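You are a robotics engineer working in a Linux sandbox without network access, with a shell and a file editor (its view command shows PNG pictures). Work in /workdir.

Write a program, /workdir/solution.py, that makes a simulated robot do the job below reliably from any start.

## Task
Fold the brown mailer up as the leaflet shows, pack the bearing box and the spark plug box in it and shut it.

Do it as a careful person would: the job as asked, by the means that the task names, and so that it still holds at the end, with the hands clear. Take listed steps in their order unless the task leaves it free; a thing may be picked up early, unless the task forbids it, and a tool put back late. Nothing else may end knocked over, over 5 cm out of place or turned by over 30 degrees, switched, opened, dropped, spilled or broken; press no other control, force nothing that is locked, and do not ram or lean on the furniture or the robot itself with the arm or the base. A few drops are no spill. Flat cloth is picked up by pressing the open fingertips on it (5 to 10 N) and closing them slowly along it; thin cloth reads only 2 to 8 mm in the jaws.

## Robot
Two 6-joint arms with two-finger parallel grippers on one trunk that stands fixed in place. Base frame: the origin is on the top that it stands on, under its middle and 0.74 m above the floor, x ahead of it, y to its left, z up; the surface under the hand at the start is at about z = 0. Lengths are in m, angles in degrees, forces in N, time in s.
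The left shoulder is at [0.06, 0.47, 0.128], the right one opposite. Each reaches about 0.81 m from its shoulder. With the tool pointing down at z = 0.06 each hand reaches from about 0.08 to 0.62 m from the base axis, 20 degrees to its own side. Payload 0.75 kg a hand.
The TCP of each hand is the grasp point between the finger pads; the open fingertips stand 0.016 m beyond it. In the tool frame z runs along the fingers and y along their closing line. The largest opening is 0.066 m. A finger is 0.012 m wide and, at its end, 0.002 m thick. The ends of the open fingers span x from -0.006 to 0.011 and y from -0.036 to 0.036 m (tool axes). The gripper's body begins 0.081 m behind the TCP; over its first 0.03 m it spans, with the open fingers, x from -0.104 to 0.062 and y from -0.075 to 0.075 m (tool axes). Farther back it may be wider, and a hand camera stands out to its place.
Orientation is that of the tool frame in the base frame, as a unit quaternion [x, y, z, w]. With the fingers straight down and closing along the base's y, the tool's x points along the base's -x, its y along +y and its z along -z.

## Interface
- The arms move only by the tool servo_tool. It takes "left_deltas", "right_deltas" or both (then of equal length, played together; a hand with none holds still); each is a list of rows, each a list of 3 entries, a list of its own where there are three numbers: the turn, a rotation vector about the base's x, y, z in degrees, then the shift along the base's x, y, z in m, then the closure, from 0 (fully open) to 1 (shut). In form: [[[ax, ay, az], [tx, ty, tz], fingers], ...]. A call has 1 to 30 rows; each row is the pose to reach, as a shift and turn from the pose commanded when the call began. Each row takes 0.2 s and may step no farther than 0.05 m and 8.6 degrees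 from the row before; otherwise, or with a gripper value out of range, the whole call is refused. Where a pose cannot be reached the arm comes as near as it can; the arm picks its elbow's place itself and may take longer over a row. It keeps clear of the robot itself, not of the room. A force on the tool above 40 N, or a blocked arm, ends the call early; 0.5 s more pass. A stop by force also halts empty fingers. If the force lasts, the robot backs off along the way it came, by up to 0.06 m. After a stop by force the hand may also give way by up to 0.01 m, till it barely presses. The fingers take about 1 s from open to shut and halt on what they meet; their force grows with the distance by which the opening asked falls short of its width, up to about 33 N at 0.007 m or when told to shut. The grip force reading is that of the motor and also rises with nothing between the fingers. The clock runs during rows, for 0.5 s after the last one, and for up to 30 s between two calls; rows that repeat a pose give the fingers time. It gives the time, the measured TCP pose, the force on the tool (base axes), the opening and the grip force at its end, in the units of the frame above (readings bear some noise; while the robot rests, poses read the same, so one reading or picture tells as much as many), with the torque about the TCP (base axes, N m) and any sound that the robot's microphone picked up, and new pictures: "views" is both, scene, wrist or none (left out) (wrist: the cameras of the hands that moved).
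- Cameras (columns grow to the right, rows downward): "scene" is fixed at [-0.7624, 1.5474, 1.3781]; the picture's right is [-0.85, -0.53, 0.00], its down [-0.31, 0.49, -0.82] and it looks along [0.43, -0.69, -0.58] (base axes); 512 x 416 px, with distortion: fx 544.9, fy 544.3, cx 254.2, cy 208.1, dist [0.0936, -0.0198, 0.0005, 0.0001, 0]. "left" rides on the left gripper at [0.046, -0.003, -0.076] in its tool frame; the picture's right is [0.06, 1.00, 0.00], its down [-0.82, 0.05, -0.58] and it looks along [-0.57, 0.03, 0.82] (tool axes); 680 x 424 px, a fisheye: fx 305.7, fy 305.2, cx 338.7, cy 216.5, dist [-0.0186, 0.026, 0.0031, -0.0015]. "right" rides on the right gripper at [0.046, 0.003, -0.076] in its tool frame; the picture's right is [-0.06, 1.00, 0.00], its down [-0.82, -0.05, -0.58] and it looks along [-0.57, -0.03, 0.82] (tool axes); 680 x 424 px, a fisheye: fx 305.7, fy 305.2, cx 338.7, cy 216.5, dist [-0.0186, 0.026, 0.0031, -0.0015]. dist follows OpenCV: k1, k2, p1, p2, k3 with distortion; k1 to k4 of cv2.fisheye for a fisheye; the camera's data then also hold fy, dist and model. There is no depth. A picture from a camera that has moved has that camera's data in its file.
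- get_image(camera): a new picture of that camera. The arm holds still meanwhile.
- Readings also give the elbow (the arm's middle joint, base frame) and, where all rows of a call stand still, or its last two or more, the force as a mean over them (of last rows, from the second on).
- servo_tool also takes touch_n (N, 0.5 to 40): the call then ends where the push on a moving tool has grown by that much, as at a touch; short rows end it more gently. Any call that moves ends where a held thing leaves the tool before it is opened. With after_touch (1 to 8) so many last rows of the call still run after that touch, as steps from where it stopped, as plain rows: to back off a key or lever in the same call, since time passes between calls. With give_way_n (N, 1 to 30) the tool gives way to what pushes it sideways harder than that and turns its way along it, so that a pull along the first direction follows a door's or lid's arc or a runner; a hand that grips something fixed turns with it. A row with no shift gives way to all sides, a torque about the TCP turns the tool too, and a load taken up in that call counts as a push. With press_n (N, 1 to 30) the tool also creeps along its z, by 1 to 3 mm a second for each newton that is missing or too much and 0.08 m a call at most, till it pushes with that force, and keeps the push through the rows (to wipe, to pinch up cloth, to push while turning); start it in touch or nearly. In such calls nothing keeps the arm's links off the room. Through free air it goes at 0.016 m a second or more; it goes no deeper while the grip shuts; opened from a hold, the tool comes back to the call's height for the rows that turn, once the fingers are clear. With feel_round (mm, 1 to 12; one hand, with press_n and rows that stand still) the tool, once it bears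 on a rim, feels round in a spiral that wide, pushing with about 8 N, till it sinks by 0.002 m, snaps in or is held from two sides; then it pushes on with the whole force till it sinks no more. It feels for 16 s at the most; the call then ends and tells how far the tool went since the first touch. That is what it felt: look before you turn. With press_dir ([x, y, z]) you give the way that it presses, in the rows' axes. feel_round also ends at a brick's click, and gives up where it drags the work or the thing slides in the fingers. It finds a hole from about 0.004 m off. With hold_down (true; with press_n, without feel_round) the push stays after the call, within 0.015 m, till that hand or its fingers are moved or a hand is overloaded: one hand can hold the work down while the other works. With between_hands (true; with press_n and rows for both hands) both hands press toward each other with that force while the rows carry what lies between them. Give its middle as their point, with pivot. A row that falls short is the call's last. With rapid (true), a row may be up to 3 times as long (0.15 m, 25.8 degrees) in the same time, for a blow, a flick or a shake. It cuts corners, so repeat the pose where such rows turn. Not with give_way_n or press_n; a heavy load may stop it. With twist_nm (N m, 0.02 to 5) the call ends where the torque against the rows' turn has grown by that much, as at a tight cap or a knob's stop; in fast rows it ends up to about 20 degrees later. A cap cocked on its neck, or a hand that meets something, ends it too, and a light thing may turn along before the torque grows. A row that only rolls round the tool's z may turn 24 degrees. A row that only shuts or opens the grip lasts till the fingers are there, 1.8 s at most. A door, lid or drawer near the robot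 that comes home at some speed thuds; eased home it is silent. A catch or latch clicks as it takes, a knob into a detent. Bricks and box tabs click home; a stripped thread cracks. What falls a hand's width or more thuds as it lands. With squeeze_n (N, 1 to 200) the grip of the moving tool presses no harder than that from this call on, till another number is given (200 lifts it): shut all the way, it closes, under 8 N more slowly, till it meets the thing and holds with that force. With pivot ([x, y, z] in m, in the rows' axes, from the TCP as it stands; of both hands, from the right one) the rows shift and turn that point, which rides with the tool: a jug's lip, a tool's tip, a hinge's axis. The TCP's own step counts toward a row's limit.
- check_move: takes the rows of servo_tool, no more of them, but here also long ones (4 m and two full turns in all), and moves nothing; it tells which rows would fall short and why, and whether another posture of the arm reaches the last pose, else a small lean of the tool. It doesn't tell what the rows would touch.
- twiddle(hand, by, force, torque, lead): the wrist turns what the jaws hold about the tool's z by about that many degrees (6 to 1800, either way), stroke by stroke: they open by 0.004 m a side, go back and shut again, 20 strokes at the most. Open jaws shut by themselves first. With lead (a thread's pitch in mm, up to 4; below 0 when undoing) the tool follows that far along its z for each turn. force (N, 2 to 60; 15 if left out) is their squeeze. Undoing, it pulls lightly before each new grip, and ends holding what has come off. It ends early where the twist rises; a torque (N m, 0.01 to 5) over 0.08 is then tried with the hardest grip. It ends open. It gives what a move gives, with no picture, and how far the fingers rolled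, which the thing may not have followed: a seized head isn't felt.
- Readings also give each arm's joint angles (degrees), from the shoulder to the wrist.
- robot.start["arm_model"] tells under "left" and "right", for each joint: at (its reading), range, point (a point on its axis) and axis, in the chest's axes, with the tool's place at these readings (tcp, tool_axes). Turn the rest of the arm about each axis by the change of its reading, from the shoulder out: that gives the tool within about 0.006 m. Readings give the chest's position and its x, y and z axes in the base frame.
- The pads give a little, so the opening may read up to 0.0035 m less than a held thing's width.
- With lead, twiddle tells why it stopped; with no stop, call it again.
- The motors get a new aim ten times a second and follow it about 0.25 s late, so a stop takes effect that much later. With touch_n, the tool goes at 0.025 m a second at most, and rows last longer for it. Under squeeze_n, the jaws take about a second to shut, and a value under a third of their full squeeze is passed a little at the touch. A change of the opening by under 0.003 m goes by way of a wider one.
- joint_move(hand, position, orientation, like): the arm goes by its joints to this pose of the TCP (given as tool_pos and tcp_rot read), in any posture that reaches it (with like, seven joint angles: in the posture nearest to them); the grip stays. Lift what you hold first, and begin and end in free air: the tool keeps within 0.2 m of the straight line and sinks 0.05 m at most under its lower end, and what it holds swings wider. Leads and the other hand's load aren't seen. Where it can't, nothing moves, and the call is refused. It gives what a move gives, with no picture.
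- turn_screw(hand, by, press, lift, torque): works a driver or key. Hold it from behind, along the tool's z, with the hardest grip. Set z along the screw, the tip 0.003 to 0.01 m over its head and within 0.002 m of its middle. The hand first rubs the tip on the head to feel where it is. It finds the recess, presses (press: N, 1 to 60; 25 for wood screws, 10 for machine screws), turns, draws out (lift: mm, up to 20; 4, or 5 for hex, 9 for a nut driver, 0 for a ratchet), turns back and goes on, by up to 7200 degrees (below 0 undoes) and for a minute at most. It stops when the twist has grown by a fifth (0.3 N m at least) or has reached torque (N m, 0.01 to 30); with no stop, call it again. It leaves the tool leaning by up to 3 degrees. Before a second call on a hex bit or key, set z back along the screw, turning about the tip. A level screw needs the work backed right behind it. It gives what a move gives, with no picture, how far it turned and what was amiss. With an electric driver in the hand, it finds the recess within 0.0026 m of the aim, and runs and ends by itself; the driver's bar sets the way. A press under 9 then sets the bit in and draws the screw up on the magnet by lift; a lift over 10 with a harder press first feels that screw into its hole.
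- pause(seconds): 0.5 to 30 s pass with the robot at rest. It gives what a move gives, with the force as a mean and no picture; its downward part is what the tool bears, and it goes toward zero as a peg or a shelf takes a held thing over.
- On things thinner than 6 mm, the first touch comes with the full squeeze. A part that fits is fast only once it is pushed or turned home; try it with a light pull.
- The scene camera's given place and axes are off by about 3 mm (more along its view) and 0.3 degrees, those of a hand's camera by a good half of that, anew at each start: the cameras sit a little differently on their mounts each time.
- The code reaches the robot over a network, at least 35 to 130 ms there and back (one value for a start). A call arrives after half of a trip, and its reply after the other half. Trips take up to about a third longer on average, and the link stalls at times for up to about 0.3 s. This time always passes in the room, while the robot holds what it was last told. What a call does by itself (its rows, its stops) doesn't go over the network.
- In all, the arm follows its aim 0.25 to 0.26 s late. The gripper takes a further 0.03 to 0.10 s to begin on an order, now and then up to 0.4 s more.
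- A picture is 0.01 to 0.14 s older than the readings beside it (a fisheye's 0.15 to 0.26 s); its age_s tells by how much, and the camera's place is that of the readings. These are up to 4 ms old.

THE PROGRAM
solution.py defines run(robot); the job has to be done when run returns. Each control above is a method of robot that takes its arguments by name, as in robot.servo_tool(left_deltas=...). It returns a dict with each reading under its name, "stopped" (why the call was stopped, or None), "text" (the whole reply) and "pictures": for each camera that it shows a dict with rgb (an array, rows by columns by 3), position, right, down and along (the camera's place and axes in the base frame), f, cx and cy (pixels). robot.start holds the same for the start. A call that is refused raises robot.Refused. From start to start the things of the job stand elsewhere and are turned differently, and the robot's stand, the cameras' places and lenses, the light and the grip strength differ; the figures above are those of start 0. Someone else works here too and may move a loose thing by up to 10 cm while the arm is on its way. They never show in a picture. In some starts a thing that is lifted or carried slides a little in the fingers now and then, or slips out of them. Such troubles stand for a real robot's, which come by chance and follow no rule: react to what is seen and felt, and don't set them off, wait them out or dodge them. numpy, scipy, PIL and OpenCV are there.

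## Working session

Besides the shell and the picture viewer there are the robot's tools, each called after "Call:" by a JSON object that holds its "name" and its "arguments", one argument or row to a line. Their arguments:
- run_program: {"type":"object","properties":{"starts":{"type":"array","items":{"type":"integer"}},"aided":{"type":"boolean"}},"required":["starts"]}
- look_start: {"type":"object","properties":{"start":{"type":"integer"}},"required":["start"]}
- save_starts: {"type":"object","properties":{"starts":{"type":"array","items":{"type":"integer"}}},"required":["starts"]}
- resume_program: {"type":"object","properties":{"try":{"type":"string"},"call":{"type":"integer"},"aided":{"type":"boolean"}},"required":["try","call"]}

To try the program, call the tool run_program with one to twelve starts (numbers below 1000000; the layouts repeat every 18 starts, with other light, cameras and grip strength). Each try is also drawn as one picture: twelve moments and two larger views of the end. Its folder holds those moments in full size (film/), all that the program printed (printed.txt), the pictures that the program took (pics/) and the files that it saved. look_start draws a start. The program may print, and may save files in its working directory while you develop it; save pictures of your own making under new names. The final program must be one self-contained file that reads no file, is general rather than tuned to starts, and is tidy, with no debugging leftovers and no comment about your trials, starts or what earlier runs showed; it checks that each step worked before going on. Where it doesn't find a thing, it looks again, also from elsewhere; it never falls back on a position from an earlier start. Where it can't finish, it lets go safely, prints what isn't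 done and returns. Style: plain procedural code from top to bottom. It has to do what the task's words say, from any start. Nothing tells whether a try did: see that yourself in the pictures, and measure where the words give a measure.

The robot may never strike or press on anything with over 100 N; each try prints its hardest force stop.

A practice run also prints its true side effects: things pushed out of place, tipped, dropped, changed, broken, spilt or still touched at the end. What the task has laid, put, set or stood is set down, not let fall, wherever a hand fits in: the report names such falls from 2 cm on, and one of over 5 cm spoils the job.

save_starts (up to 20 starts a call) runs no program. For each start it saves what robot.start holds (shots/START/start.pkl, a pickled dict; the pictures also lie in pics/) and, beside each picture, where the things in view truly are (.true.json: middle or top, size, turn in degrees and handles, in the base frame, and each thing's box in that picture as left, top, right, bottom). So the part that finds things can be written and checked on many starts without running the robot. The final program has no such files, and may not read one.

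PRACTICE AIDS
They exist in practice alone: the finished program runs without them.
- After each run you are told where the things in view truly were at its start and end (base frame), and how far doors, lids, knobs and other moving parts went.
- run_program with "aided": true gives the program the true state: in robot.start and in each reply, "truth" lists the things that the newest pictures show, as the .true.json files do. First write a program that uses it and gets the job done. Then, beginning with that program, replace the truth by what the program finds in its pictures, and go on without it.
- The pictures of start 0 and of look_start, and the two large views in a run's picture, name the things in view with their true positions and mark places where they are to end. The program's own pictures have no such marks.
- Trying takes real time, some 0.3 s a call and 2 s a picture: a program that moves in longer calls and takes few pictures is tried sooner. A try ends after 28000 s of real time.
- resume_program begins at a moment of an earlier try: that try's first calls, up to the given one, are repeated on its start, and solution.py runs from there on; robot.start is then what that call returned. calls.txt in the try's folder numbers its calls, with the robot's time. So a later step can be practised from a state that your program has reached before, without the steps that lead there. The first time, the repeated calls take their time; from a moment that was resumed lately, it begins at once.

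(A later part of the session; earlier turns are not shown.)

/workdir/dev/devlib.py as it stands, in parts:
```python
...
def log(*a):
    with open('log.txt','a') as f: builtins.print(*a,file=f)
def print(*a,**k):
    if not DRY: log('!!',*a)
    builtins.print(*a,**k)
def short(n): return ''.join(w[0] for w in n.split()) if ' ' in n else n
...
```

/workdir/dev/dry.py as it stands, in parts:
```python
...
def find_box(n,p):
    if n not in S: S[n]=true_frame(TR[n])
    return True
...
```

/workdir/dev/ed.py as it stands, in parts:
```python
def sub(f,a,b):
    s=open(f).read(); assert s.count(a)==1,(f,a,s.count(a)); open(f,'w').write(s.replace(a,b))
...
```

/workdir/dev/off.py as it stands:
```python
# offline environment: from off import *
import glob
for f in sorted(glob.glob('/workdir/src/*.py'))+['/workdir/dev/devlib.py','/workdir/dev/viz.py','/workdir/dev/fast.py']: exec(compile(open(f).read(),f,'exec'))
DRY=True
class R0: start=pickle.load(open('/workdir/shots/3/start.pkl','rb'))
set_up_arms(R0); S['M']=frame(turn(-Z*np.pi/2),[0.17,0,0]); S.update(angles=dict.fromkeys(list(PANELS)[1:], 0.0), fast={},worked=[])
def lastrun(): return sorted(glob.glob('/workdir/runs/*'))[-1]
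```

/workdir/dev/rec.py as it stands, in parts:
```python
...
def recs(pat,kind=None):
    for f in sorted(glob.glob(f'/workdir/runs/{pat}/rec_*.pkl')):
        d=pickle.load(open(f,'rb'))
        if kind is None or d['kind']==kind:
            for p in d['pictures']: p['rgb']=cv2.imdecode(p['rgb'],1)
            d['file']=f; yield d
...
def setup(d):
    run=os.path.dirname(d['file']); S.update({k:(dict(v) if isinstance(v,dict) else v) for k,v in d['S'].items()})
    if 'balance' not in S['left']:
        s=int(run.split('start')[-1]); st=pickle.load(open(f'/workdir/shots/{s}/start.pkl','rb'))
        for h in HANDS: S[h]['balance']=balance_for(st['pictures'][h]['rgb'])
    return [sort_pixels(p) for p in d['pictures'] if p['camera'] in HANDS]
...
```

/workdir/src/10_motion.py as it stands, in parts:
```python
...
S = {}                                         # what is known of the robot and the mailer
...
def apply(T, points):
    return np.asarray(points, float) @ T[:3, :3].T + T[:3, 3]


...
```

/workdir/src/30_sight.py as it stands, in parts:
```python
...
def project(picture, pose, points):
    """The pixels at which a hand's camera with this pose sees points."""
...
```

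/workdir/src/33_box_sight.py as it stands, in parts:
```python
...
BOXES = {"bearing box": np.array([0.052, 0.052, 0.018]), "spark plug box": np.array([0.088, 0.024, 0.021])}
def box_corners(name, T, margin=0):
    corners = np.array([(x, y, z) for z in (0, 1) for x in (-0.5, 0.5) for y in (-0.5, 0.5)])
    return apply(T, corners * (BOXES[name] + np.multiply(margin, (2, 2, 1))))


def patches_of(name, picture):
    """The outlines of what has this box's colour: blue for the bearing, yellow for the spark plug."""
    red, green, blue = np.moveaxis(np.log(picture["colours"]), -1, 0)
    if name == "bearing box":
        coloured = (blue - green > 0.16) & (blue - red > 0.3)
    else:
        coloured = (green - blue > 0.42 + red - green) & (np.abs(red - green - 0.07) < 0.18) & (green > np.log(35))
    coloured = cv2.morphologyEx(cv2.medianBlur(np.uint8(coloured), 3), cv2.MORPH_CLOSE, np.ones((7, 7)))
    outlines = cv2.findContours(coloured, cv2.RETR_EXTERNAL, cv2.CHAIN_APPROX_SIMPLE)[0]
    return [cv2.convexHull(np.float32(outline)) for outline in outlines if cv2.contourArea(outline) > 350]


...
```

```bash
cd /workdir; for s in 3 12 17; do echo == $s; sed -n '/pack the bearing/,$p' runs/074_start$s/log.txt | cut -c1-170; done
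```

```text
== 3
> pack the bearing box pack ck 406
    look_at_box bb 408 (209,-346,1) e(1,2,-0) [0.96]
    look_at_box bb 422 NOT FOUND [0.77]
    find_boxes bb 425 NOT FOUND [0.0, 0.0, 0.56, 0.48]
    find_boxes bb 429 (256,-22,-0) e(5,-5,-0) [0.0, 0.0, 0.95, 0.0, 0.74]
  pack n=432 t=1002 (253,8,-91) e(-2,3,-0.5) [2% 302/320] 
> pack the spark plug box pack ck 432
    look_at_box spb 434 (209,346,-0) e(0,2,-0) [0.94]
    look_at_box spb 447 NOT FOUND [0.56]
    find_boxes spb 450 NOT FOUND [0.65]
    find_boxes spb 454 NOT FOUND [0.62, 0.73]
    find_boxes spb 457 (254,49,1) e(6,8,2) [0.66, 0.89]
  pack n=460 t=1062 (253,8,-90) e(-2,2,-0.5) [2% 301/323] 
> fold the right lid wing bend_wing ck 460
      .bend_wi r468 [-1 -1 0 1 91 86] tip 113 66 127 F 1 0 0 op 4/0 M 2 -2 2 t0
      .bend_wi r471 [-4 -1 0 106 91 86] tip 71 41 130 F 10 -2 -4 op 5/2 M 2 -2 3 t1
      .bend_wi r474 [-2 -1 0 59 91 86] tip 95 40 126 F -2 0 -2 op 12/0 M 2 -2 2 t0
      .bend_wi r476 [-2 -1 0 59 91 86] tip 94 41 128 F -1 0 -2 op 30/0 M 2 -2 2 t0
  bend_wing n=483 t=1109 (255,7,-90) e(-2,3,-0.3) [2% 319/336] rlw=59
> fold the right lid wing flatten_wing ck 483
      .flatten r491 [-2 -1 0 59 91 86] tip 118 79 120 F -2 3 1 op 66/0 M 2 -2 2 t0
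      .flatten r493 [-2 -1 0 122 91 86] tip 66 67 119 F 6 -3 -1 op 66/1 M 2 -2 2 t0
      .flatten r495 [0 -1 0 161 91 86] tip 48 58 116 F 2 -2 0 op 15/2 M 2 -2 2 t0
      .flatten r498 [-1 -1 0 94 91 86] tip 47 35 113 F -1 4 -2 op 64/0 M 2 -2 2 t0
  flatten_wing n=505 t=1158 (255,7,-91) e(-3,3,0.2) [2% 316/333] rlw=93
> fold the left lid wing bend_wing ck 505
      .bend_wi l516 [-1 -1 0 94 91 86] tip -113 66 125 F -3 -4 -2 op 3/0 M 2 -3 2 t0
    518  stopped in row 8 (left hand): the held thing left the tool; the commanded pose is now the measured one
      .bend_wi l521 [-3 -1 107 94 91 86] tip -70 40 134 F -17 -7 -2 op 4/3 M 1 -3 5 t2
      .bend_wi l524 [-1 -1 61 94 91 86] tip -93 40 131 F 3 1 -2 op 12/0 M 2 -3 2 t0
      .bend_wi l526 [-1 -1 60 94 91 86] tip -93 40 131 F 1 1 0 op 30/0 M 2 -3 2 t0
  bend_wing n=533 t=1211 (255,10,-91) e(-2,2,0.2) [2% 324/337] llw=59
> fold the left lid wing flatten_wing ck 533
      .flatten l540 [-1 -1 60 94 91 86] tip -120 75 119 F -4 -6 -1 op 66/0 M 2 -2 2 t0
      .flatten l542 [-2 -1 122 94 91 86] tip -66 64 120 F -1 -2 -1 op 66/0 M 2 -2 2 t0
      .flatten l544 [0 -1 164 94 91 86] tip -47 58 117 F -2 1 0 op 14/1 M 2 -3 2 t0
      .flatten l547 [-1 -1 94 94 91 86] tip -48 34 115 F 0 0 -2 op 64/0 M 2 -3 2 t0
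  flatten_wing n=554 t=1258 (254,11,-91) e(-2,2,-0.6) [2% 333/343] llw=96
> fold the tuck flap bend_tuck ck 554
      .bend_tu l563 [0 -1 94 94 91 86] tip -20 71 189 F -5 -3 -3 op 4/0 M 2 -2 2 t0
      .bend_tu l565 [9 86 94 94 91 86] tip -19 45 174 F 2 -1 3 op 4/2 M 2 -2 2 t0
      .bend_tu l568 [3 49 94 94 91 86] tip -19 53 179 F -1 -1 -3 op 12/0 M 2 -2 2 t0
      .bend_tu l570 [2 49 94 94 91 86] tip -19 52 179 F 0 -1 -5 op 30/0 M 2 -2 2 t0
  bend_tuck n=576 t=1305 (254,12,-91) e(-2,2,-0.5) [2% 322/335] lid=3? tf=48
> shut the lid shut_lid ck 576
      .shut_li l584 [2 49 94 94 91 86] tip 20 71 196 F 10 9 2 op 56/0 M 2 -2 2 t0
      .shut_li l588 [20 84 94 94 91 86] tip 20 24 156 F 5 3 1 op 56/1 M 2 -2 2 t0
      .shut_li l590 [22 107 94 94 91 86] tip 20 26 141 F -7 -7 -1 op 56/1 M 2 -2 2 t0
      .shut_li l592 [22 118 94 94 91 90] tip 19 12 126 F 2 2 2 op 56/1 M 2 -2 2 t0
      .shut_li l594 [33 121 94 94 91 91] tip 18 0 112 F 1 2 1 op 56/2 M 2 -2 2 t0
      .shut_li l596 [48 121 94 94 91 91] tip 18 -9 96 F 9 4 8 op 56/2 M 2 -2 2 t0
      .shut_li l598 [61 121 94 94 91 91] tip 18 -16 81 F 4 1 3 op 56/2 M 2 -2 2 t0
      .shut_li l600 [91 88 94 94 83 91] tip 16 -30 66 F -3 1 14 op 60/0 M 2 -2 2 t0
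      .shut_li l603 [91 88 94 94 83 91] tip 20 -35 70 F -2 -1 0 op 62/0 M 2 -3 2 t0
  shut_lid n=609 t=1361 (253,14,-90) e(-2,2,-0.4) [2% 300/315] bw=91? lid=109? tf=91?
!! The mailer is folded, packed and shut.
END 609 real 1582 cpu 30
== 12
> pack the bearing box pack ck 421
    look_at_box bb 423 (209,-345,0) e(3,0,0) [0.95]
    look_at_box bb 436 NOT FOUND [0.77]
    find_boxes bb 439 NOT FOUND [0.47, 0.43]
    find_boxes bb 443 (257,-21,1) e(9,-5,1) [0.0, 0.93, 0.0, 0.75]
  pack n=446 t=1056 (251,6,-90) e(1,5,-0.4) [2% 330/341] 
> pack the spark plug box pack ck 446
    look_at_box spb 448 (289,384,16) e(8,-1,-0) [0.95]
    look_at_box spb 462 NOT FOUND [0.54]
    find_boxes spb 465 NOT FOUND [0.54]
    find_boxes spb 469 NOT FOUND [0.57, 0.47]
    find_boxes spb 472 NOT FOUND [0.71, 0.8]
    find_boxes spb 475 NOT FOUND []
    find_boxes spb 479 NOT FOUND [0.68, 0.69]
!! pack the spark plug box: find the spark plug box
  carry_out n=488 t=1143 (251,6,-90) e(1,5,-0.4) [2% 329/344] 
> fold the right lid wing bend_wing ck 488
      .bend_wi r497 [-1 -1 0 1 91 86] tip 113 66 127 F 2 -1 0 op 4/0 M -1 -5 2 t0
      .bend_wi r500 [-4 0 0 106 91 86] tip 71 40 130 F 14 -4 -5 op 5/2 M -1 -5 4 t1
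      .bend_wi r503 [-2 0 0 60 91 86] tip 95 41 124 F -13 6 2 op 12/0 M -1 -4 2 t0
      .bend_wi r505 [-2 0 0 60 91 86] tip 94 41 125 F -9 3 1 op 30/0 M -1 -4 2 t0
  bend_wing n=512 t=1193 (252,5,-90) e(1,5,-0.4) [2% 348/363] rlw=60
> fold the right lid wing flatten_wing ck 512
      .flatten r520 [-2 0 0 60 91 86] tip 118 77 120 F 2 2 1 op 66/0 M 0 -5 2 t0
      .flatten r522 [-4 0 0 123 91 86] tip 64 68 121 F 3 -1 0 op 66/1 M 0 -5 2 t0
    523  stopped in row 16 (right hand): the held thing left the tool; the commanded pose is now the measured one
      .flatten r526 [0 0 0 162 91 86] tip 46 59 117 F 3 -2 0 op 16/1 M -1 -5 2 t0
      .flatten r529 [0 0 0 95 91 86] tip 46 36 114 F 1 -1 -5 op 64/0 M -1 -5 2 t0
  flatten_wing n=536 t=1244 (252,4,-90) e(0,5,-0.4) [2% 339/350] rlw=96
> fold the left lid wing bend_wing ck 536
      .bend_wi l547 [3 0 2 95 91 86] tip -113 63 127 F -5 -3 -2 op 3/0 M -2 -4 2 t0
    549  stopped in row 9 (left hand): the held thing left the tool; the commanded pose is now the measured one
      .bend_wi l552 [-3 0 107 95 91 86] tip -71 40 132 F 0 1 0 op 4/2 M -3 -6 6 t3
      .bend_wi l555 [-1 0 61 95 91 86] tip -94 40 126 F 3 2 -3 op 12/0 M -1 -5 2 t0
      .bend_wi l557 [-1 0 60 95 91 86] tip -94 40 126 F 8 3 -2 op 30/0 M -1 -5 2 t0
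  bend_wing n=564 t=1297 (253,8,-90) e(0,5,-0.5) [2% 350/361] llw=58
> fold the left lid wing flatten_wing ck 564
      .flatten l572 [-1 0 60 95 91 86] tip -119 75 120 F -1 1 1 op 66/0 M -1 -5 2 t0
      .flatten l574 [-3 0 124 95 91 86] tip -63 66 121 F -2 -2 0 op 66/0 M -1 -5 2 t0
    575  stopped in row 17 (left hand): the held thing left the tool; the commanded pose is now the measured one
      .flatten l578 [1 0 162 95 91 86] tip -47 59 117 F -3 -4 -3 op 16/0 M -1 -5 2 t0
      .flatten l581 [0 0 96 95 91 86] tip -47 34 113 F 4 6 -2 op 65/0 M -1 -5 2 t0
  flatten_wing n=588 t=1349 (253,10,-91) e(1,5,-0.7) [2% 353/366] lid=2? llw=96
> fold the tuck flap bend_tuck ck 588
      .bend_tu l596 [3 0 96 95 91 86] tip -21 65 191 F -8 -7 -4 op 3/1 M -1 -5 2 t0
      .bend_tu l598 [7 88 96 95 91 86] tip -19 48 174 F -9 -1 4 op 4/2 M -1 -4 2 t0
      .bend_tu l601 [4 50 96 95 91 86] tip -19 52 179 F 3 0 -2 op 12/0 M -1 -4 2 t0
      .bend_tu l603 [3 50 96 95 91 86] tip -19 53 179 F 10 2 0 op 30/0 M -1 -4 2 t0
  bend_tuck n=609 t=1395 (254,10,-91) e(0,5,0.1) [2% 343/354] tf=49
> shut the lid shut_lid ck 609
      .shut_li l615 [3 50 96 95 91 86] tip 20 69 196 F 5 4 0 op 56/0 M 0 -5 2 t0
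      .shut_li l619 [20 85 96 95 91 86] tip 20 25 154 F 11 9 6 op 56/1 M 0 -5 2 t0
      .shut_li l621 [22 107 96 95 91 86] tip 20 26 139 F 2 0 3 op 57/2 M 0 -5 2 t0
      .shut_li l623 [29 114 96 95 91 88] tip 19 11 124 F 11 9 6 op 57/1 M 0 -5 2 t0
      .shut_li l625 [42 116 96 95 91 89] tip 19 -2 109 F 4 2 0 op 57/2 M 0 -5 2 t0
      .shut_li l627 [55 116 96 95 91 89] tip 19 -12 94 F 2 0 0 op 57/2 M 0 -5 2 t0
      .shut_li l629 [67 115 96 95 91 89] tip 18 -18 79 F -1 -1 2 op 57/1 M 0 -5 2 t0
      .shut_li l631 [91 88 96 95 89 91] tip 17 -37 66 F -2 1 18 op 64/0 M 0 -5 2 t0
      .shut_li l634 [91 88 96 95 89 91] tip 21 -35 70 F -1 -1 1 op 62/0 M 0 -5 2 t0
  shut_lid n=640 t=1449 (253,10,-91) e(1,4,-0.0) [2% 314/321] bw=91? lid=109? tf=97?
!! The mailer is folded, packed and shut.
END 640 real 1656 cpu 32
== 17
> pack the bearing box pack ck 419
    look_at_box bb 421 (49,-315,28) e(8,-2,1) [0.95]
    look_at_box bb 423 (49,-314,27) e(8,-1,0) [0.96]
    look_at_box bb 436 NOT FOUND [0.79]
    find_boxes bb 439 NOT FOUND [0.0, 0.66, 0.4]
    find_boxes bb 443 (253,-20,-0) e(11,-7,1) [0.0, 0.0, 0.94, 0.0, 0.45]
  pack n=446 t=1046 (250,8,-90) e(2,9,-0.2) [2% 336/350] 
> pack the spark plug box pack ck 446
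    look_at_box spb 448 (208,346,-0) e(10,-2,-0) [0.93]
    look_at_box spb 463 NOT FOUND [0.58]
    find_boxes spb 466 NOT FOUND [0.32, 0.53]
    find_boxes spb 470 NOT FOUND [0.68, 0.68]
    find_boxes spb 473 (254,48,-1) e(13,2,0) [0.81, 0.88]
  pack n=476 t=1110 (250,8,-90) e(2,9,-0.1) [2% 332/345] 
> fold the right lid wing bend_wing ck 476
      .bend_wi r486 [-1 -1 0 1 91 86] tip 112 66 127 F 5 -6 -3 op 4/0 M -2 -9 2 t0
      .bend_wi r489 [-3 -1 0 110 91 86] tip 70 41 129 F -8 3 4 op 4/1 M -2 -9 4 t1
      .bend_wi r492 [-2 -1 0 62 91 86] tip 95 40 125 F -1 -1 -5 op 12/0 M -2 -9 2 t0
      .bend_wi r494 [-2 -1 0 62 91 86] tip 95 40 125 F -2 0 -3 op 30/0 M -2 -9 2 t0
  bend_wing n=501 t=1160 (250,7,-90) e(2,9,-0.3) [2% 368/379] rlw=61
> fold the right lid wing flatten_wing ck 501
      .flatten r509 [-2 -1 0 62 91 86] tip 119 75 117 F 0 1 0 op 66/0 M -2 -9 2 t0
      .flatten r511 [-4 0 0 124 91 86] tip 64 66 121 F 2 -2 0 op 66/0 M -2 -9 2 t0
      .flatten r513 [-1 0 0 162 91 86] tip 48 59 118 F 2 -3 0 op 16/1 M -1 -9 2 t0
      .flatten r516 [-1 0 0 93 91 86] tip 46 35 114 F -3 2 -2 op 64/0 M -2 -9 2 t0
  flatten_wing n=523 t=1211 (249,6,-90) e(2,9,-0.2) [2% 347/358] lid=2? rlw=91
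> fold the left lid wing bend_wing ck 523
      .bend_wi l532 [1 0 0 93 91 86] tip -113 65 128 F 1 1 2 op 4/0 M -3 -9 2 t0
      .bend_wi l535 [-3 0 109 93 91 86] tip -70 42 129 F -4 -1 -1 op 4/1 M -3 -8 3 t1
      .bend_wi l538 [-2 0 62 93 91 86] tip -95 42 126 F 1 1 -3 op 12/0 M -3 -8 2 t0
      .bend_wi l540 [-2 0 62 93 91 86] tip -95 42 126 F 3 1 -2 op 30/0 M -3 -8 2 t0
  bend_wing n=547 t=1259 (249,7,-90) e(3,8,-0.4) [2% 354/369] llw=58/62
> fold the left lid wing flatten_wing ck 547
      .flatten l556 [-2 0 61 93 91 86] tip -119 77 120 F -2 0 1 op 66/0 M -5 -8 2 t0
      .flatten l558 [-3 0 124 93 91 86] tip -64 66 120 F -2 0 0 op 66/0 M -5 -8 2 t0
      .flatten l560 [2 0 165 93 91 86] tip -46 58 118 F -4 -7 -1 op 14/2 M -5 -8 2 t0
      .flatten l563 [-1 0 95 93 91 86] tip -46 36 115 F 1 1 -2 op 64/0 M -5 -8 2 t0
  flatten_wing n=570 t=1311 (250,10,-90) e(3,8,0.5) [2% 350/367] llw=98/95
> fold the tuck flap bend_tuck ck 570
      .bend_tu l579 [-1 0 95 93 91 86] tip -20 70 184 F 7 4 0 op 4/1 M -2 -8 2 t0
      .bend_tu l581 [5 89 95 93 91 86] tip -19 48 173 F -2 -2 2 op 4/3 M -3 -8 2 t0
      .bend_tu l584 [3 51 95 93 91 86] tip -19 52 180 F -3 0 -4 op 12/0 M -3 -8 2 t0
      .bend_tu l586 [3 51 95 93 91 86] tip -20 52 181 F 4 0 0 op 30/0 M -3 -8 2 t0
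  bend_tuck n=592 t=1358 (251,11,-91) e(2,9,-0.1) [3% 314/342] tf=48/51
> shut the lid shut_lid ck 592
      .shut_li l598 [3 51 95 93 91 86] tip 19 71 195 F -3 -3 -7 op 56/0 M -2 -9 2 t0
      .shut_li l602 [18 84 95 93 91 86] tip 19 26 156 F 12 11 7 op 56/1 M -2 -9 2 t0
      .shut_li l604 [21 108 95 93 91 86] tip 20 26 140 F 0 -2 1 op 56/1 M -2 -9 2 t0
      .shut_li l606 [18 121 95 92 91 91] tip 18 13 125 F 8 5 1 op 55/4 M -2 -9 2 t0
      .shut_li l608 [29 122 95 92 91 91] tip 18 2 111 F 0 1 2 op 58/2 M -2 -9 2 t0
      .shut_li l610 [43 124 95 92 91 91] tip 17 -7 97 F 3 3 3 op 56/3 M -2 -9 2 t0
      .shut_li l612 [57 124 95 92 91 91] tip 18 -14 81 F -2 0 3 op 56/2 M -2 -9 2 t0
      .shut_li l614 [92 88 95 92 89 91] tip 16 -37 65 F -5 -3 18 op 64/0 M -2 -9 2 t0
      .shut_li l617 [92 88 95 92 89 91] tip 21 -35 69 F 1 1 -1 op 62/0 M -2 -9 2 t0
  shut_lid n=623 t=1414 (250,12,-91) e(2,8,-0.0) [2% 319/320] bw=91? lid=105? tf=91?
!! The mailer is folded, packed and shut.
END 623 real 1618 cpu 31
```

```bash
cd /workdir; ls runs/074_start3/ | grep -E "rec_04[2-6]"; cat dev/t34.py; cat dev/dd.py | head -30; cat dev/viz.py | head -80
```

```text
rec_0422_023.pkl
rec_0425_024.pkl
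rec_0429_025.pkl
rec_0432_026.pkl
rec_0434_027.pkl
rec_0447_028.pkl
rec_0450_029.pkl
rec_0454_030.pkl
rec_0457_031.pkl
rec_0460_032.pkl
# t34.py pattern first last [save]: tracker vs truth on recs, chained if CHAIN
from rec import *
os.makedirs('/tmp/ov',exist_ok=True)
lo,hi=int(sys.argv[2]),int(sys.argv[3])
for d in recs(sys.argv[1],'follow'):
    if not lo<=d['call']<=hi: continue
    pics=setup(d); Mt,At=tstate(d); t=time.time(); exp=d['args'][0]
    if os.environ.get('TRUE'): S['angles'].update({k:v for k,v in At.items() if k not in exp or len(exp)>8}); exp={k:(S['angles'][k] if len(exp)>8 else v) for k,v in exp.items()}
    ok=follow_mailer(pics,exp); how='f'
    if not ok: ok=recover_mailer(pics,exp); how='R' if ok else 'X'
    g=S['fit'][0]; A=dict(zip(FLAPS,g[ANGLES]))
    print(d['file'].split('/')[-2][4:],d['call'],d['tag'],how,f"{S['fit'][1]*100:.0f}% {S['fit'][2]}/{S['fit'][3]} {time.time()-t:.1f}s",*[f"{short(n)}={A[n]:.0f}/{At[n]:.0f}{'?'*(d['call']-TRUTH.get(n,{'call':0})['call']>2)}" for n in FLAPS if abs(A[n]-At[n])>6])
    if len(sys.argv)>4:
        fr,cams=unfold_guess(pics,g); ims=[overlay(p,fr,c) for p,c in zip(pics,cams)]
        if sys.argv[4]=='v': ims=[np.vstack([i,cv2.cvtColor(np.uint8(p['votes']*100+120),cv2.COLOR_GRAY2BGR)]) for i,p in zip(ims,pics)]
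        cv2.imwrite(f"/tmp/ov/{d['call']}.png",np.hstack(ims))
import os
# dry tools without running the job
import sys; _a=sys.argv; sys.argv=['x',os.environ.get('LAY','3') if 'os' in dir() else '3']
exec(open('/workdir/dev/dry.py').read().replace('do_job()\n','')); sys.argv=_a
def stage(M=(0.25,0),**k):
    S['M']=facing_away(*M); N={short(n):n for n in FLAPS}; S['angles']=dict.fromkeys(FLAPS,0.0); S['angles'].update({N[a]:b for a,b in k.items()})
    for h in HANDS:
        T=viewing(h,own_side(h,EYE),apply(S['M'],[0,0.01,0.03])); q=posture(h,T)[0]; S[h].update(goal=T,wanted=q,q=q,force=np.zeros(3),asked=OPEN_WIDTH)
EARS=dict(lfe=88,rfe=88,lbe=88,rbe=88)
# DEV: clearance + drawing (mm, mailer frame)
from scipy.spatial import ConvexHull
def _box(x,y,z): return np.array([(a,b,c) for a in x for b in y for c in z],float)
def grip_parts(o):
    P_={}
    for s in (1,-1):
        f=np.concatenate([_box(x,[s*(o/2+y[0]),s*(o/2+y[1])],[z]) for z,x,y in ((16,(-3,8.5),(0,2)),(-20,(-17,15),(3.5,19)),(-45,(-26,22),(6,25)))])
        P_['finger%+d'%s]=f; P_['root%+d'%s]=_box((-26,27),(s*(o/2+6),s*(o/2+25)),(-36,-81))
    P_.update(rail=_box((-28,25),(-75,75),(-102,-81)),motor=_box((-40,15),(-30,30),(-135,-95)),bracket=_box((-112,-40),(-22,22),(-135,-97)),cam=_box((25,62),(-13,13),(-93,-73)),wrist=_box((-38,38),(-38,38),(-225,-135)))
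    return P_
def to_mm(T):
    T=inverse(S['M'])@T; T[:3,3]*=1000; return T
def _rod(a,b,r):
    z=unit(b-a); x=unit(np.cross(z,[0.3,0.2,1])); y=np.cross(z,x)
    return np.array([p+r*(np.cos(t)*x+np.sin(t)*y) for p in (a,b) for t in np.arange(8)*np.pi/4])
def arm_solids(hand,pose=None,opening=None):
    arm=S[hand]; q=arm['q']+arm['offset']; bad=0
    if pose is not None: q,bad=solve_joints(arm,pose,q)
    T,pts,_=forward(arm,q); o=(arm['opening'] if opening is None else opening)*1000
    G={k:apply(to_mm(T),v) for k,v in grip_parts(o).items()}; pts=apply(inverse(S['M']),pts)*1000
    G['forearm']=_rod(pts[2],pts[4],28)
    return G,q,bad
def mailer_solids(ang):
    F=panel_frames(ang); return {n:apply(F[n],[(u,v,z) for z in (0,3) for u,v in PANELS[n][3]]) for n in PANELS}
def mast_solids():
    f=lambda p:apply(inverse(S['M']),p)*1000
    return {'leaflet':f(np.array([(0.465+0.58*z+d,y,z) for y in (-0.3,0.2) for z in (0,0.27) for d in (0,0.1)])),'mastfoot':_rod(f([0,0,0.004]),f([0,0,0.09]),48),'mast':_rod(f([0,0,0.09]),f([-0.08,0,0.5]),30)}
def _hull(P_):
    h=ConvexHull(P_); E=set()
    for i,(s,nb) in enumerate(zip(h.simplices,h.neighbors)):
        for k in range(3):
            if h.equations[i,:3]@h.equations[nb[k],:3]<0.9999: E.add(tuple(sorted(np.delete(s,k))))
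    pts=np.concatenate([np.linspace(P_[a],P_[b],int(np.linalg.norm(P_[a]-P_[b])/4)+2) for a,b in E])
    return h,pts,E
def gaps(A,B,lim=15):
    HA={k:_hull(v) for k,v in A.items()}; HB={k:_hull(v) for k,v in B.items()}; out={}
    sd=lambda h,p:(p@h.equations[:,:3].T+h.equations[:,3]).max(1).min()
    for b,(hb,pb,_) in HB.items():
        d,a=min((min(sd(ha,pb),sd(hb,pa)),a) for a,(ha,pa,_) in HA.items())
        if d<lim: out[b]=f'{a}:{d:.0f}'
    return out
def clear(hand,pose,opening,ang,other=None,lim=12):
    G,q,bad=arm_solids(hand,pose,opening); B={**mailer_solids(ang),**mast_solids()}
    if other: B.update({'o_'+k:v for k,v in arm_solids(*other)[0].items()})
    low=min((v[:,2].min(),k) for k,v in G.items() if 'finger' not in k)
    return f"q={np.degrees(q).round()} {'UNREACH %.0f'%(bad*1000) if bad>1e-3 else ''} low={low[1]}:{low[0]:.0f} {gaps(G,B,lim)}"
def draw(groups,views=((0,0),(90,0),(-35,35)),size=420,span=420,centre=(0,20,90),label=''):
    ims=[]
    for az,el in views:
        a,e=np.radians([az,el]); r=np.array([np.cos(a),np.sin(a),0]); f=np.array([-np.sin(a)*np.cos(e),np.cos(a)*np.cos(e),-np.sin(e)]); up=np.cross(r,f)
        im=np.full((size,size,3),245,np.uint8); zb=np.full((size,size),1e9); k=size/span; yy,xx=np.mgrid[:size,:size]
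        pr=lambda p:np.c_[(p-centre)@r*k+size/2,size/2-(p-centre)@up*k,(p-centre)@f]
        for G,col in groups:
            for P_ in G.values():
                h=ConvexHull(P_); Q=pr(P_)
                for s,eq in zip(h.simplices,h.equations):
                    if eq[:3]@f>-1e-3: continue
                    m=np.zeros((size,size),np.uint8); cv2.fillConvexPoly(m,(Q[s,:2]*16).astype(np.int32),1,8,4); m=m>0
                    c=np.linalg.lstsq(np.c_[Q[s,:2],np.ones(3)],Q[s,2],rcond=None)[0]; z=np.clip(c[0]*xx[m]+c[1]*yy[m]+c[2],Q[s,2].min(),Q[s,2].max())
                    w=z<zb[m]; Y_,X_=yy[m][w],xx[m][w]; zb[Y_,X_]=z[w]; im[Y_,X_]=np.array(col)*(0.6+0.4*abs(eq[:3]@unit([0.3,-0.5,0.8])))
        edge=(np.abs(cv2.Laplacian(np.minimum(zb,900),cv2.CV_64F))>5); im[edge]=im[edge]//2
        if el==0: y=int(size/2+centre[2]*k); im[y,:]=(0,120,0)
        ims.append(im)
    im=np.hstack(ims); cv2.putText(im,label,(4,14),0,0.5,(0,0,200)); return im
def picture(ang,L=(None,None),R=(None,None),**kw):
    return draw([(mailer_solids(ang),(110,170,225)),(arm_solids('left',*L)[0],(220,150,150)),(arm_solids('right',*R)[0],(150,150,220)),(mast_solids(),(170,170,170))],**kw)
def seed(hand,pose):
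    "follow from the parked pose so that the posture is the natural one"
    arm=S[hand]; s=1 if hand=='left' else -1
    a=tool_pose(np.array([0.22,s*0.24,0.15]),[0,-s*0.2,-1],np.array([-1.,s,0])); q=arm.setdefault('q_start',arm['q'])
    q,_=solve_joints(arm,a,q)
    for t in np.linspace(0,1,12): q,_=solve_joints(arm,blend(a,pose,t),q)
    arm['q']=q
def chk(hand,pose,op,ang,other=None,lim=12,tag=''):
    pose=pose[0] if isinstance(pose,tuple) else pose
    seed(hand,pose)
    if other: seed(other[0],other[1])
    print(tag,clear(hand,pose,op,ang,other,lim))
```

```bash
cd /workdir/dev; cat rec.py; cat > t43.py <<'E'
from rec import *
ims=[]
for run,calls in (('074_start3',(422,447)),('074_start12',(436,462))):
  for d in recs(f'../runs/{run}','box') if 0 else recs(run,'box'):
    if d['call'] in calls:
        p=setup(d)[0]; name=d['args'][0]; im=p['rgb'][...,::-1].copy()
        for pa in patches_of(name,p): cv2.polylines(im,[np.int32(pa)],True,(0,0,255))
        cv2.polylines(im,[cv2.convexHull(np.int32(project(p,p['pose'],box_corners(name,S[name]))))],True,(0,255,0)); ims.append(im)
cv2.imwrite('/tmp/a.png',np.vstack([np.hstack(ims[:2]),np.hstack(ims[2:])]))
E
python3 t43.py
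```

```text
from off import *
def load(f):
    d=pickle.load(open(f,'rb'))
    for p in d['pictures']: p['rgb']=cv2.imdecode(p['rgb'],1)
    return d
def recs(pat,kind=None):
    for f in sorted(glob.glob(f'/workdir/runs/{pat}/rec_*.pkl')):
        d=pickle.load(open(f,'rb'))
        if kind is None or d['kind']==kind:
            for p in d['pictures']: p['rgb']=cv2.imdecode(p['rgb'],1)
            d['file']=f; yield d
def tstate(d):
    TRUTH.clear(); TRUTH.update(d['truth']); return true_frame(TRUTH['brown mailer']),{**d['S']['angles'],**true_angles()}
def setup(d):
    run=os.path.dirname(d['file']); S.update({k:(dict(v) if isinstance(v,dict) else v) for k,v in d['S'].items()})
    if 'balance' not in S['left']:
        s=int(run.split('start')[-1]); st=pickle.load(open(f'/workdir/shots/{s}/start.pkl','rb'))
        for h in HANDS: S[h]['balance']=balance_for(st['pictures'][h]['rgb'])
    return [sort_pixels(p) for p in d['pictures'] if p['camera'] in HANDS]
def overlay(p,frames,cam,reach=4,sc=1):
    e=match_edges(p,frames,cam,reach); im=cv2.resize(np.uint8(np.clip(p['colours'][...,::-1]*1.1,0,255)),None,fx=sc,fy=sc,interpolation=cv2.INTER_CUBIC)
    for px,t,o,a in zip(e['pixels'],e['trust'],e['off'],e['alone']):
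        cv2.circle(im,tuple(np.int32(((px+.5)*sc-.5)*8)),int(5+3*sc),((0,255,0) if a else (255,255,0)) if t and abs(o)<1.5 else (0,0,255) if t else (255,0,255),-1,cv2.LINE_AA,3)
    return im
```

View /tmp/a.png

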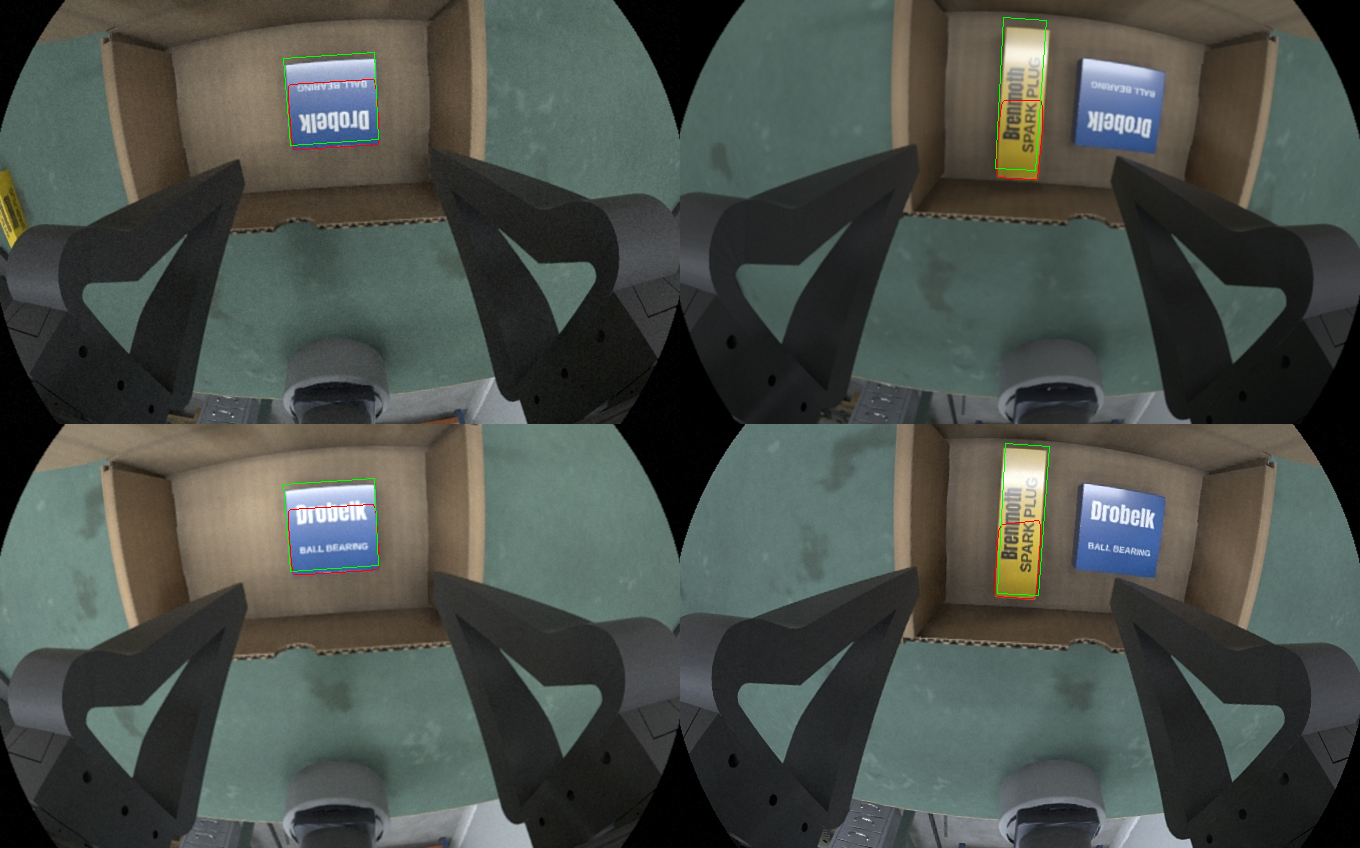

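```bash
cd /workdir/dev; cat > t43.py <<'E'
from rec import *
for run,calls in (('074_start3',(422,447)),('074_start12',(436,462))):
  for d in recs(run,'box'):
    if d['call'] in calls:
        p=setup(d)[0]; name=d['args'][0]; L=BOXES[name][0]/2
        for off in (0.008,0.04):
            px=project(p,p['pose'],apply(S[name],[(x,off,0.02) for x in np.linspace(-L*0.8,L*1.1,11)]))
            print(short(name),off,' '.join('%d,%d,%d'%tuple(p['colours'][int(y),int(x)]) for x,y in px))
E
python3 t43.py; grep -n "" t3[0-3].py | grep -i box | head; ls ../runs | wc -l; ls ../runs/07*/rec_* | wc -l
```

```text
bb 0.008 72,99,157 227,224,241 206,209,234 99,119,175 114,131,182 131,143,190 168,177,211 171,178,216 212,213,243 108,93,88 126,110,94
bb 0.04 147,125,106 147,126,108 153,132,111 153,131,112 154,133,115 159,136,117 161,138,119 161,140,121 159,135,117 151,131,111 148,127,109
spb 0.008 170,140,47 149,125,55 190,159,70 207,176,87 220,188,111 213,187,139 243,219,183 271,252,238 218,197,165 104,88,74 64,54,44
spb 0.04 83,71,63 87,75,65 96,83,72 95,82,71 101,88,76 108,93,82 115,99,86 113,97,85 110,94,84 104,90,78 65,55,47
bb 0.008 71,98,157 116,134,180 92,115,172 99,121,177 117,134,187 187,191,216 229,224,234 172,179,217 205,205,236 120,104,95 129,111,98
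bb 0.04 152,130,112 154,130,113 160,137,118 168,142,124 169,145,125 173,148,127 181,154,132 181,155,132 179,152,129 170,145,125 170,145,124
spb 0.008 156,129,44 172,142,52 113,101,74 107,96,76 115,106,97 160,148,137 162,155,158 250,236,221 217,196,168 196,171,128 54,44,36
spb 0.04 66,56,49 76,65,56 81,69,60 85,73,63 93,79,69 95,82,71 100,85,75 98,84,73 96,83,72 96,83,74 66,57,48
120
508
```

```bash
cd /workdir/dev; cat ed.py; cat off.py | head -20; cat > t43.py <<'E'
from rec import *
for d in recs(sys.argv[1],'box'):
    if d['call']<int(sys.argv[2]): continue
    pics=setup(d); name=d['args'][0]; S.pop(name,None); ok=find_box(name,pics); t=d['truth'].get(name); e=''
    if ok:
        T=S[name]; e=f"e({(T[0,3]-t['centre'][0])*1000:.0f},{(T[1,3]-t['centre'][1])*1000:.0f},{(np.degrees(np.arctan2(T[1,0],T[0,0]))-t['yaw']+45)%90-45:.0f})"
    print(d['file'].split('/')[-2][4:],d['call'],d['tag'],short(name),e or 'NO',sorted([round(float(f[1]),2) for f in S['found'] if f[1]>0.5])[::-1])
E
python3 - <<'E'
from ed import *
sub(B,'''    coloured = cv2.morphologyEx(cv2.medianBlur(np.uint8(coloured), 3), cv2.MORPH_CLOSE, np.ones((7, 7)))
    outlines = cv2.findContours(coloured, cv2.RETR_EXTERNAL, cv2.CHAIN_APPROX_SIMPLE)[0]
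    return [cv2.convexHull(np.float32(outline)) for outline in outlines if cv2.contourArea(outline) > 350]
''','''    patches = []
    for mask in (coloured, coloured | (green > np.log(170))):       # glare washes the colour out
        mask = cv2.morphologyEx(cv2.medianBlur(np.uint8(mask), 3), cv2.MORPH_CLOSE, np.ones((7, 7)))
        for outline in cv2.findContours(mask, cv2.RETR_EXTERNAL, cv2.CHAIN_APPROX_SIMPLE)[0]:
            x, y, width, height = cv2.boundingRect(outline)
            if 350 < cv2.contourArea(outline) < 4 * coloured[y:y + height, x:x + width].sum():
                patches.append(cv2.convexHull(np.float32(outline)))
    return patches
''')
E
OMP_NUM_THREADS=1 python3 t43.py '074*' 0
```

```text
def sub(f,a,b):
    s=open(f).read(); assert s.count(a)==1,(f,a,s.count(a)); open(f,'w').write(s.replace(a,b))
def between(f,a,b,new):
    s=open(f).read(); i=s.index(a); j=s.index(b,i) if b else len(s); open(f,'w').write(s[:i]+new+s[j:])
J='/workdir/src/50_job.py'; H='/workdir/src/40_hands.py'; L='/workdir/src/35_look.py'; V='/workdir/src/32_mailer_sight.py'; MO='/workdir/src/10_motion.py'; B='/workdir/src/33_box_sight.py'; P='/workdir/src/30_sight.py'
# offline environment: from off import *
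import glob
for f in sorted(glob.glob('/workdir/src/*.py'))+['/workdir/dev/devlib.py','/workdir/dev/viz.py','/workdir/dev/fast.py']: exec(compile(open(f).read(),f,'exec'))
DRY=True
class R0: start=pickle.load(open('/workdir/shots/3/start.pkl','rb'))
set_up_arms(R0); S['M']=frame(turn(-Z*np.pi/2),[0.17,0,0]); S.update(angles=dict.fromkeys(list(PANELS)[1:], 0.0), fast={},worked=[])
def lastrun(): return sorted(glob.glob('/workdir/runs/*'))[-1]
start0 15 find_box bb e(1,4,0) [0.97, 0.97, 0.89, 0.89]
start0 15 find_box spb NO []
start0 19 find_box spb e(-3,0,-0) [0.93, 0.84, 0.84, 0.59]
start0 21 find_box bb e(2,3,0) [0.96, 0.96]
start0 32 find_box bb e(3,3,0) [0.95, 0.95]
start0 34 find_box spb e(-3,2,1) [0.95, 0.95]
start0 36 find_box spb e(-3,2,1) [0.95, 0.95]
start0 48 find_box spb e(-4,3,1) [0.94, 0.94]
start0 412 find_box bb e(4,3,0) [0.95, 0.95]
start0 427 find_box bb e(0,4,1) [0.99, 0.76]
start0 430 find_box bb NO [0.58, 0.58]
start0 434 find_box bb e(2,-1,1) [0.95, 0.95, 0.77, 0.76]
start0 439 find_box spb e(-4,3,1) [0.94, 0.94]
start0 452 find_box spb e(-1,3,1) [0.97, 0.57]
start0 455 find_box spb NO []
start0 459 find_box spb e(-0,13,-1) [0.84, 0.63, 0.62, 0.62]
start0 462 find_box spb e(4,10,8) [0.81, 0.81, 0.73, 0.73]
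start12 15 find_box bb e(3,-1,0) [0.97, 0.81]
start12 15 find_box spb e(8,-1,-0) [0.97, 0.97]
start12 17 find_box bb e(3,-0,-0) [0.95, 0.95]
start12 28 find_box bb e(3,-0,-0) [0.95, 0.95]
start12 423 find_box bb e(3,0,0) [0.95, 0.95]
start12 436 find_box bb e(4,0,-0) [0.99, 0.77]
start12 439 find_box bb NO []
start12 443 find_box bb e(9,-5,1) [0.93, 0.93, 0.75, 0.75]
start12 448 find_box spb e(8,-1,-0) [0.95, 0.95]
start12 462 find_box spb e(6,-1,-1) [0.97, 0.54]
start12 465 find_box spb NO [0.54, 0.54]
start12 469 find_box spb e(6,14,-3) [0.84, 0.57, 0.57]
start12 472 find_box spb NO [0.8, 0.8, 0.71, 0.71]
start12 475 find_box spb NO []
start12 479 find_box spb NO [0.69, 0.69, 0.68, 0.68]
start17 15 find_box bb e(6,-3,0) [0.86, 0.86]
start17 15 find_box spb e(9,-4,0) [0.9, 0.9]
start17 18 find_box spb e(9,-3,0) [0.93, 0.93]
start17 31 find_box spb e(9,-3,0) [0.92, 0.92]
start17 421 find_box bb e(8,-2,1) [0.95, 0.95]
start17 423 find_box bb e(8,-1,0) [0.96, 0.96]
start17 436 find_box bb e(9,-1,0) [0.98, 0.79]
start17 439 find_box bb NO [0.66, 0.66]
start17 443 find_box bb e(11,-7,1) [0.94, 0.94, 0.68]
start17 448 find_box spb e(10,-2,-0) [0.93, 0.93]
start17 463 find_box spb e(8,-3,0) [0.97, 0.58]
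start17 466 find_box spb NO [0.53, 0.53]
start17 470 find_box spb NO [0.68, 0.68, 0.68, 0.51]
start17 473 find_box spb e(13,2,0) [0.88, 0.88, 0.81, 0.81]
start3 15 find_box bb e(1,1,0) [0.96, 0.96]
start3 15 find_box spb e(1,1,0) [0.97, 0.97]
start3 17 find_box bb e(2,2,1) [0.96, 0.96]
start3 29 find_box bb e(1,3,-0) [0.95, 0.95]
start3 31 find_box spb e(1,2,1) [0.94, 0.9]
start3 43 find_box spb e(0,2,0) [0.94, 0.94]
start3 408 find_box bb e(1,2,-0) [0.96, 0.96]
start3 422 find_box bb e(3,4,-0) [0.99, 0.77]
start3 425 find_box bb NO [0.56, 0.56]
start3 429 find_box bb e(5,-5,-0) [0.95, 0.95, 0.74, 0.74]
start3 434 find_box spb e(0,2,-0) [0.94, 0.94]
start3 447 find_box spb e(3,1,0) [0.95, 0.56]
start3 450 find_box spb NO [0.66, 0.65]
start3 454 find_box spb e(2,14,1) [0.88, 0.73, 0.62, 0.62]
start3 457 find_box spb e(6,8,2) [0.89, 0.89, 0.68, 0.66]
```

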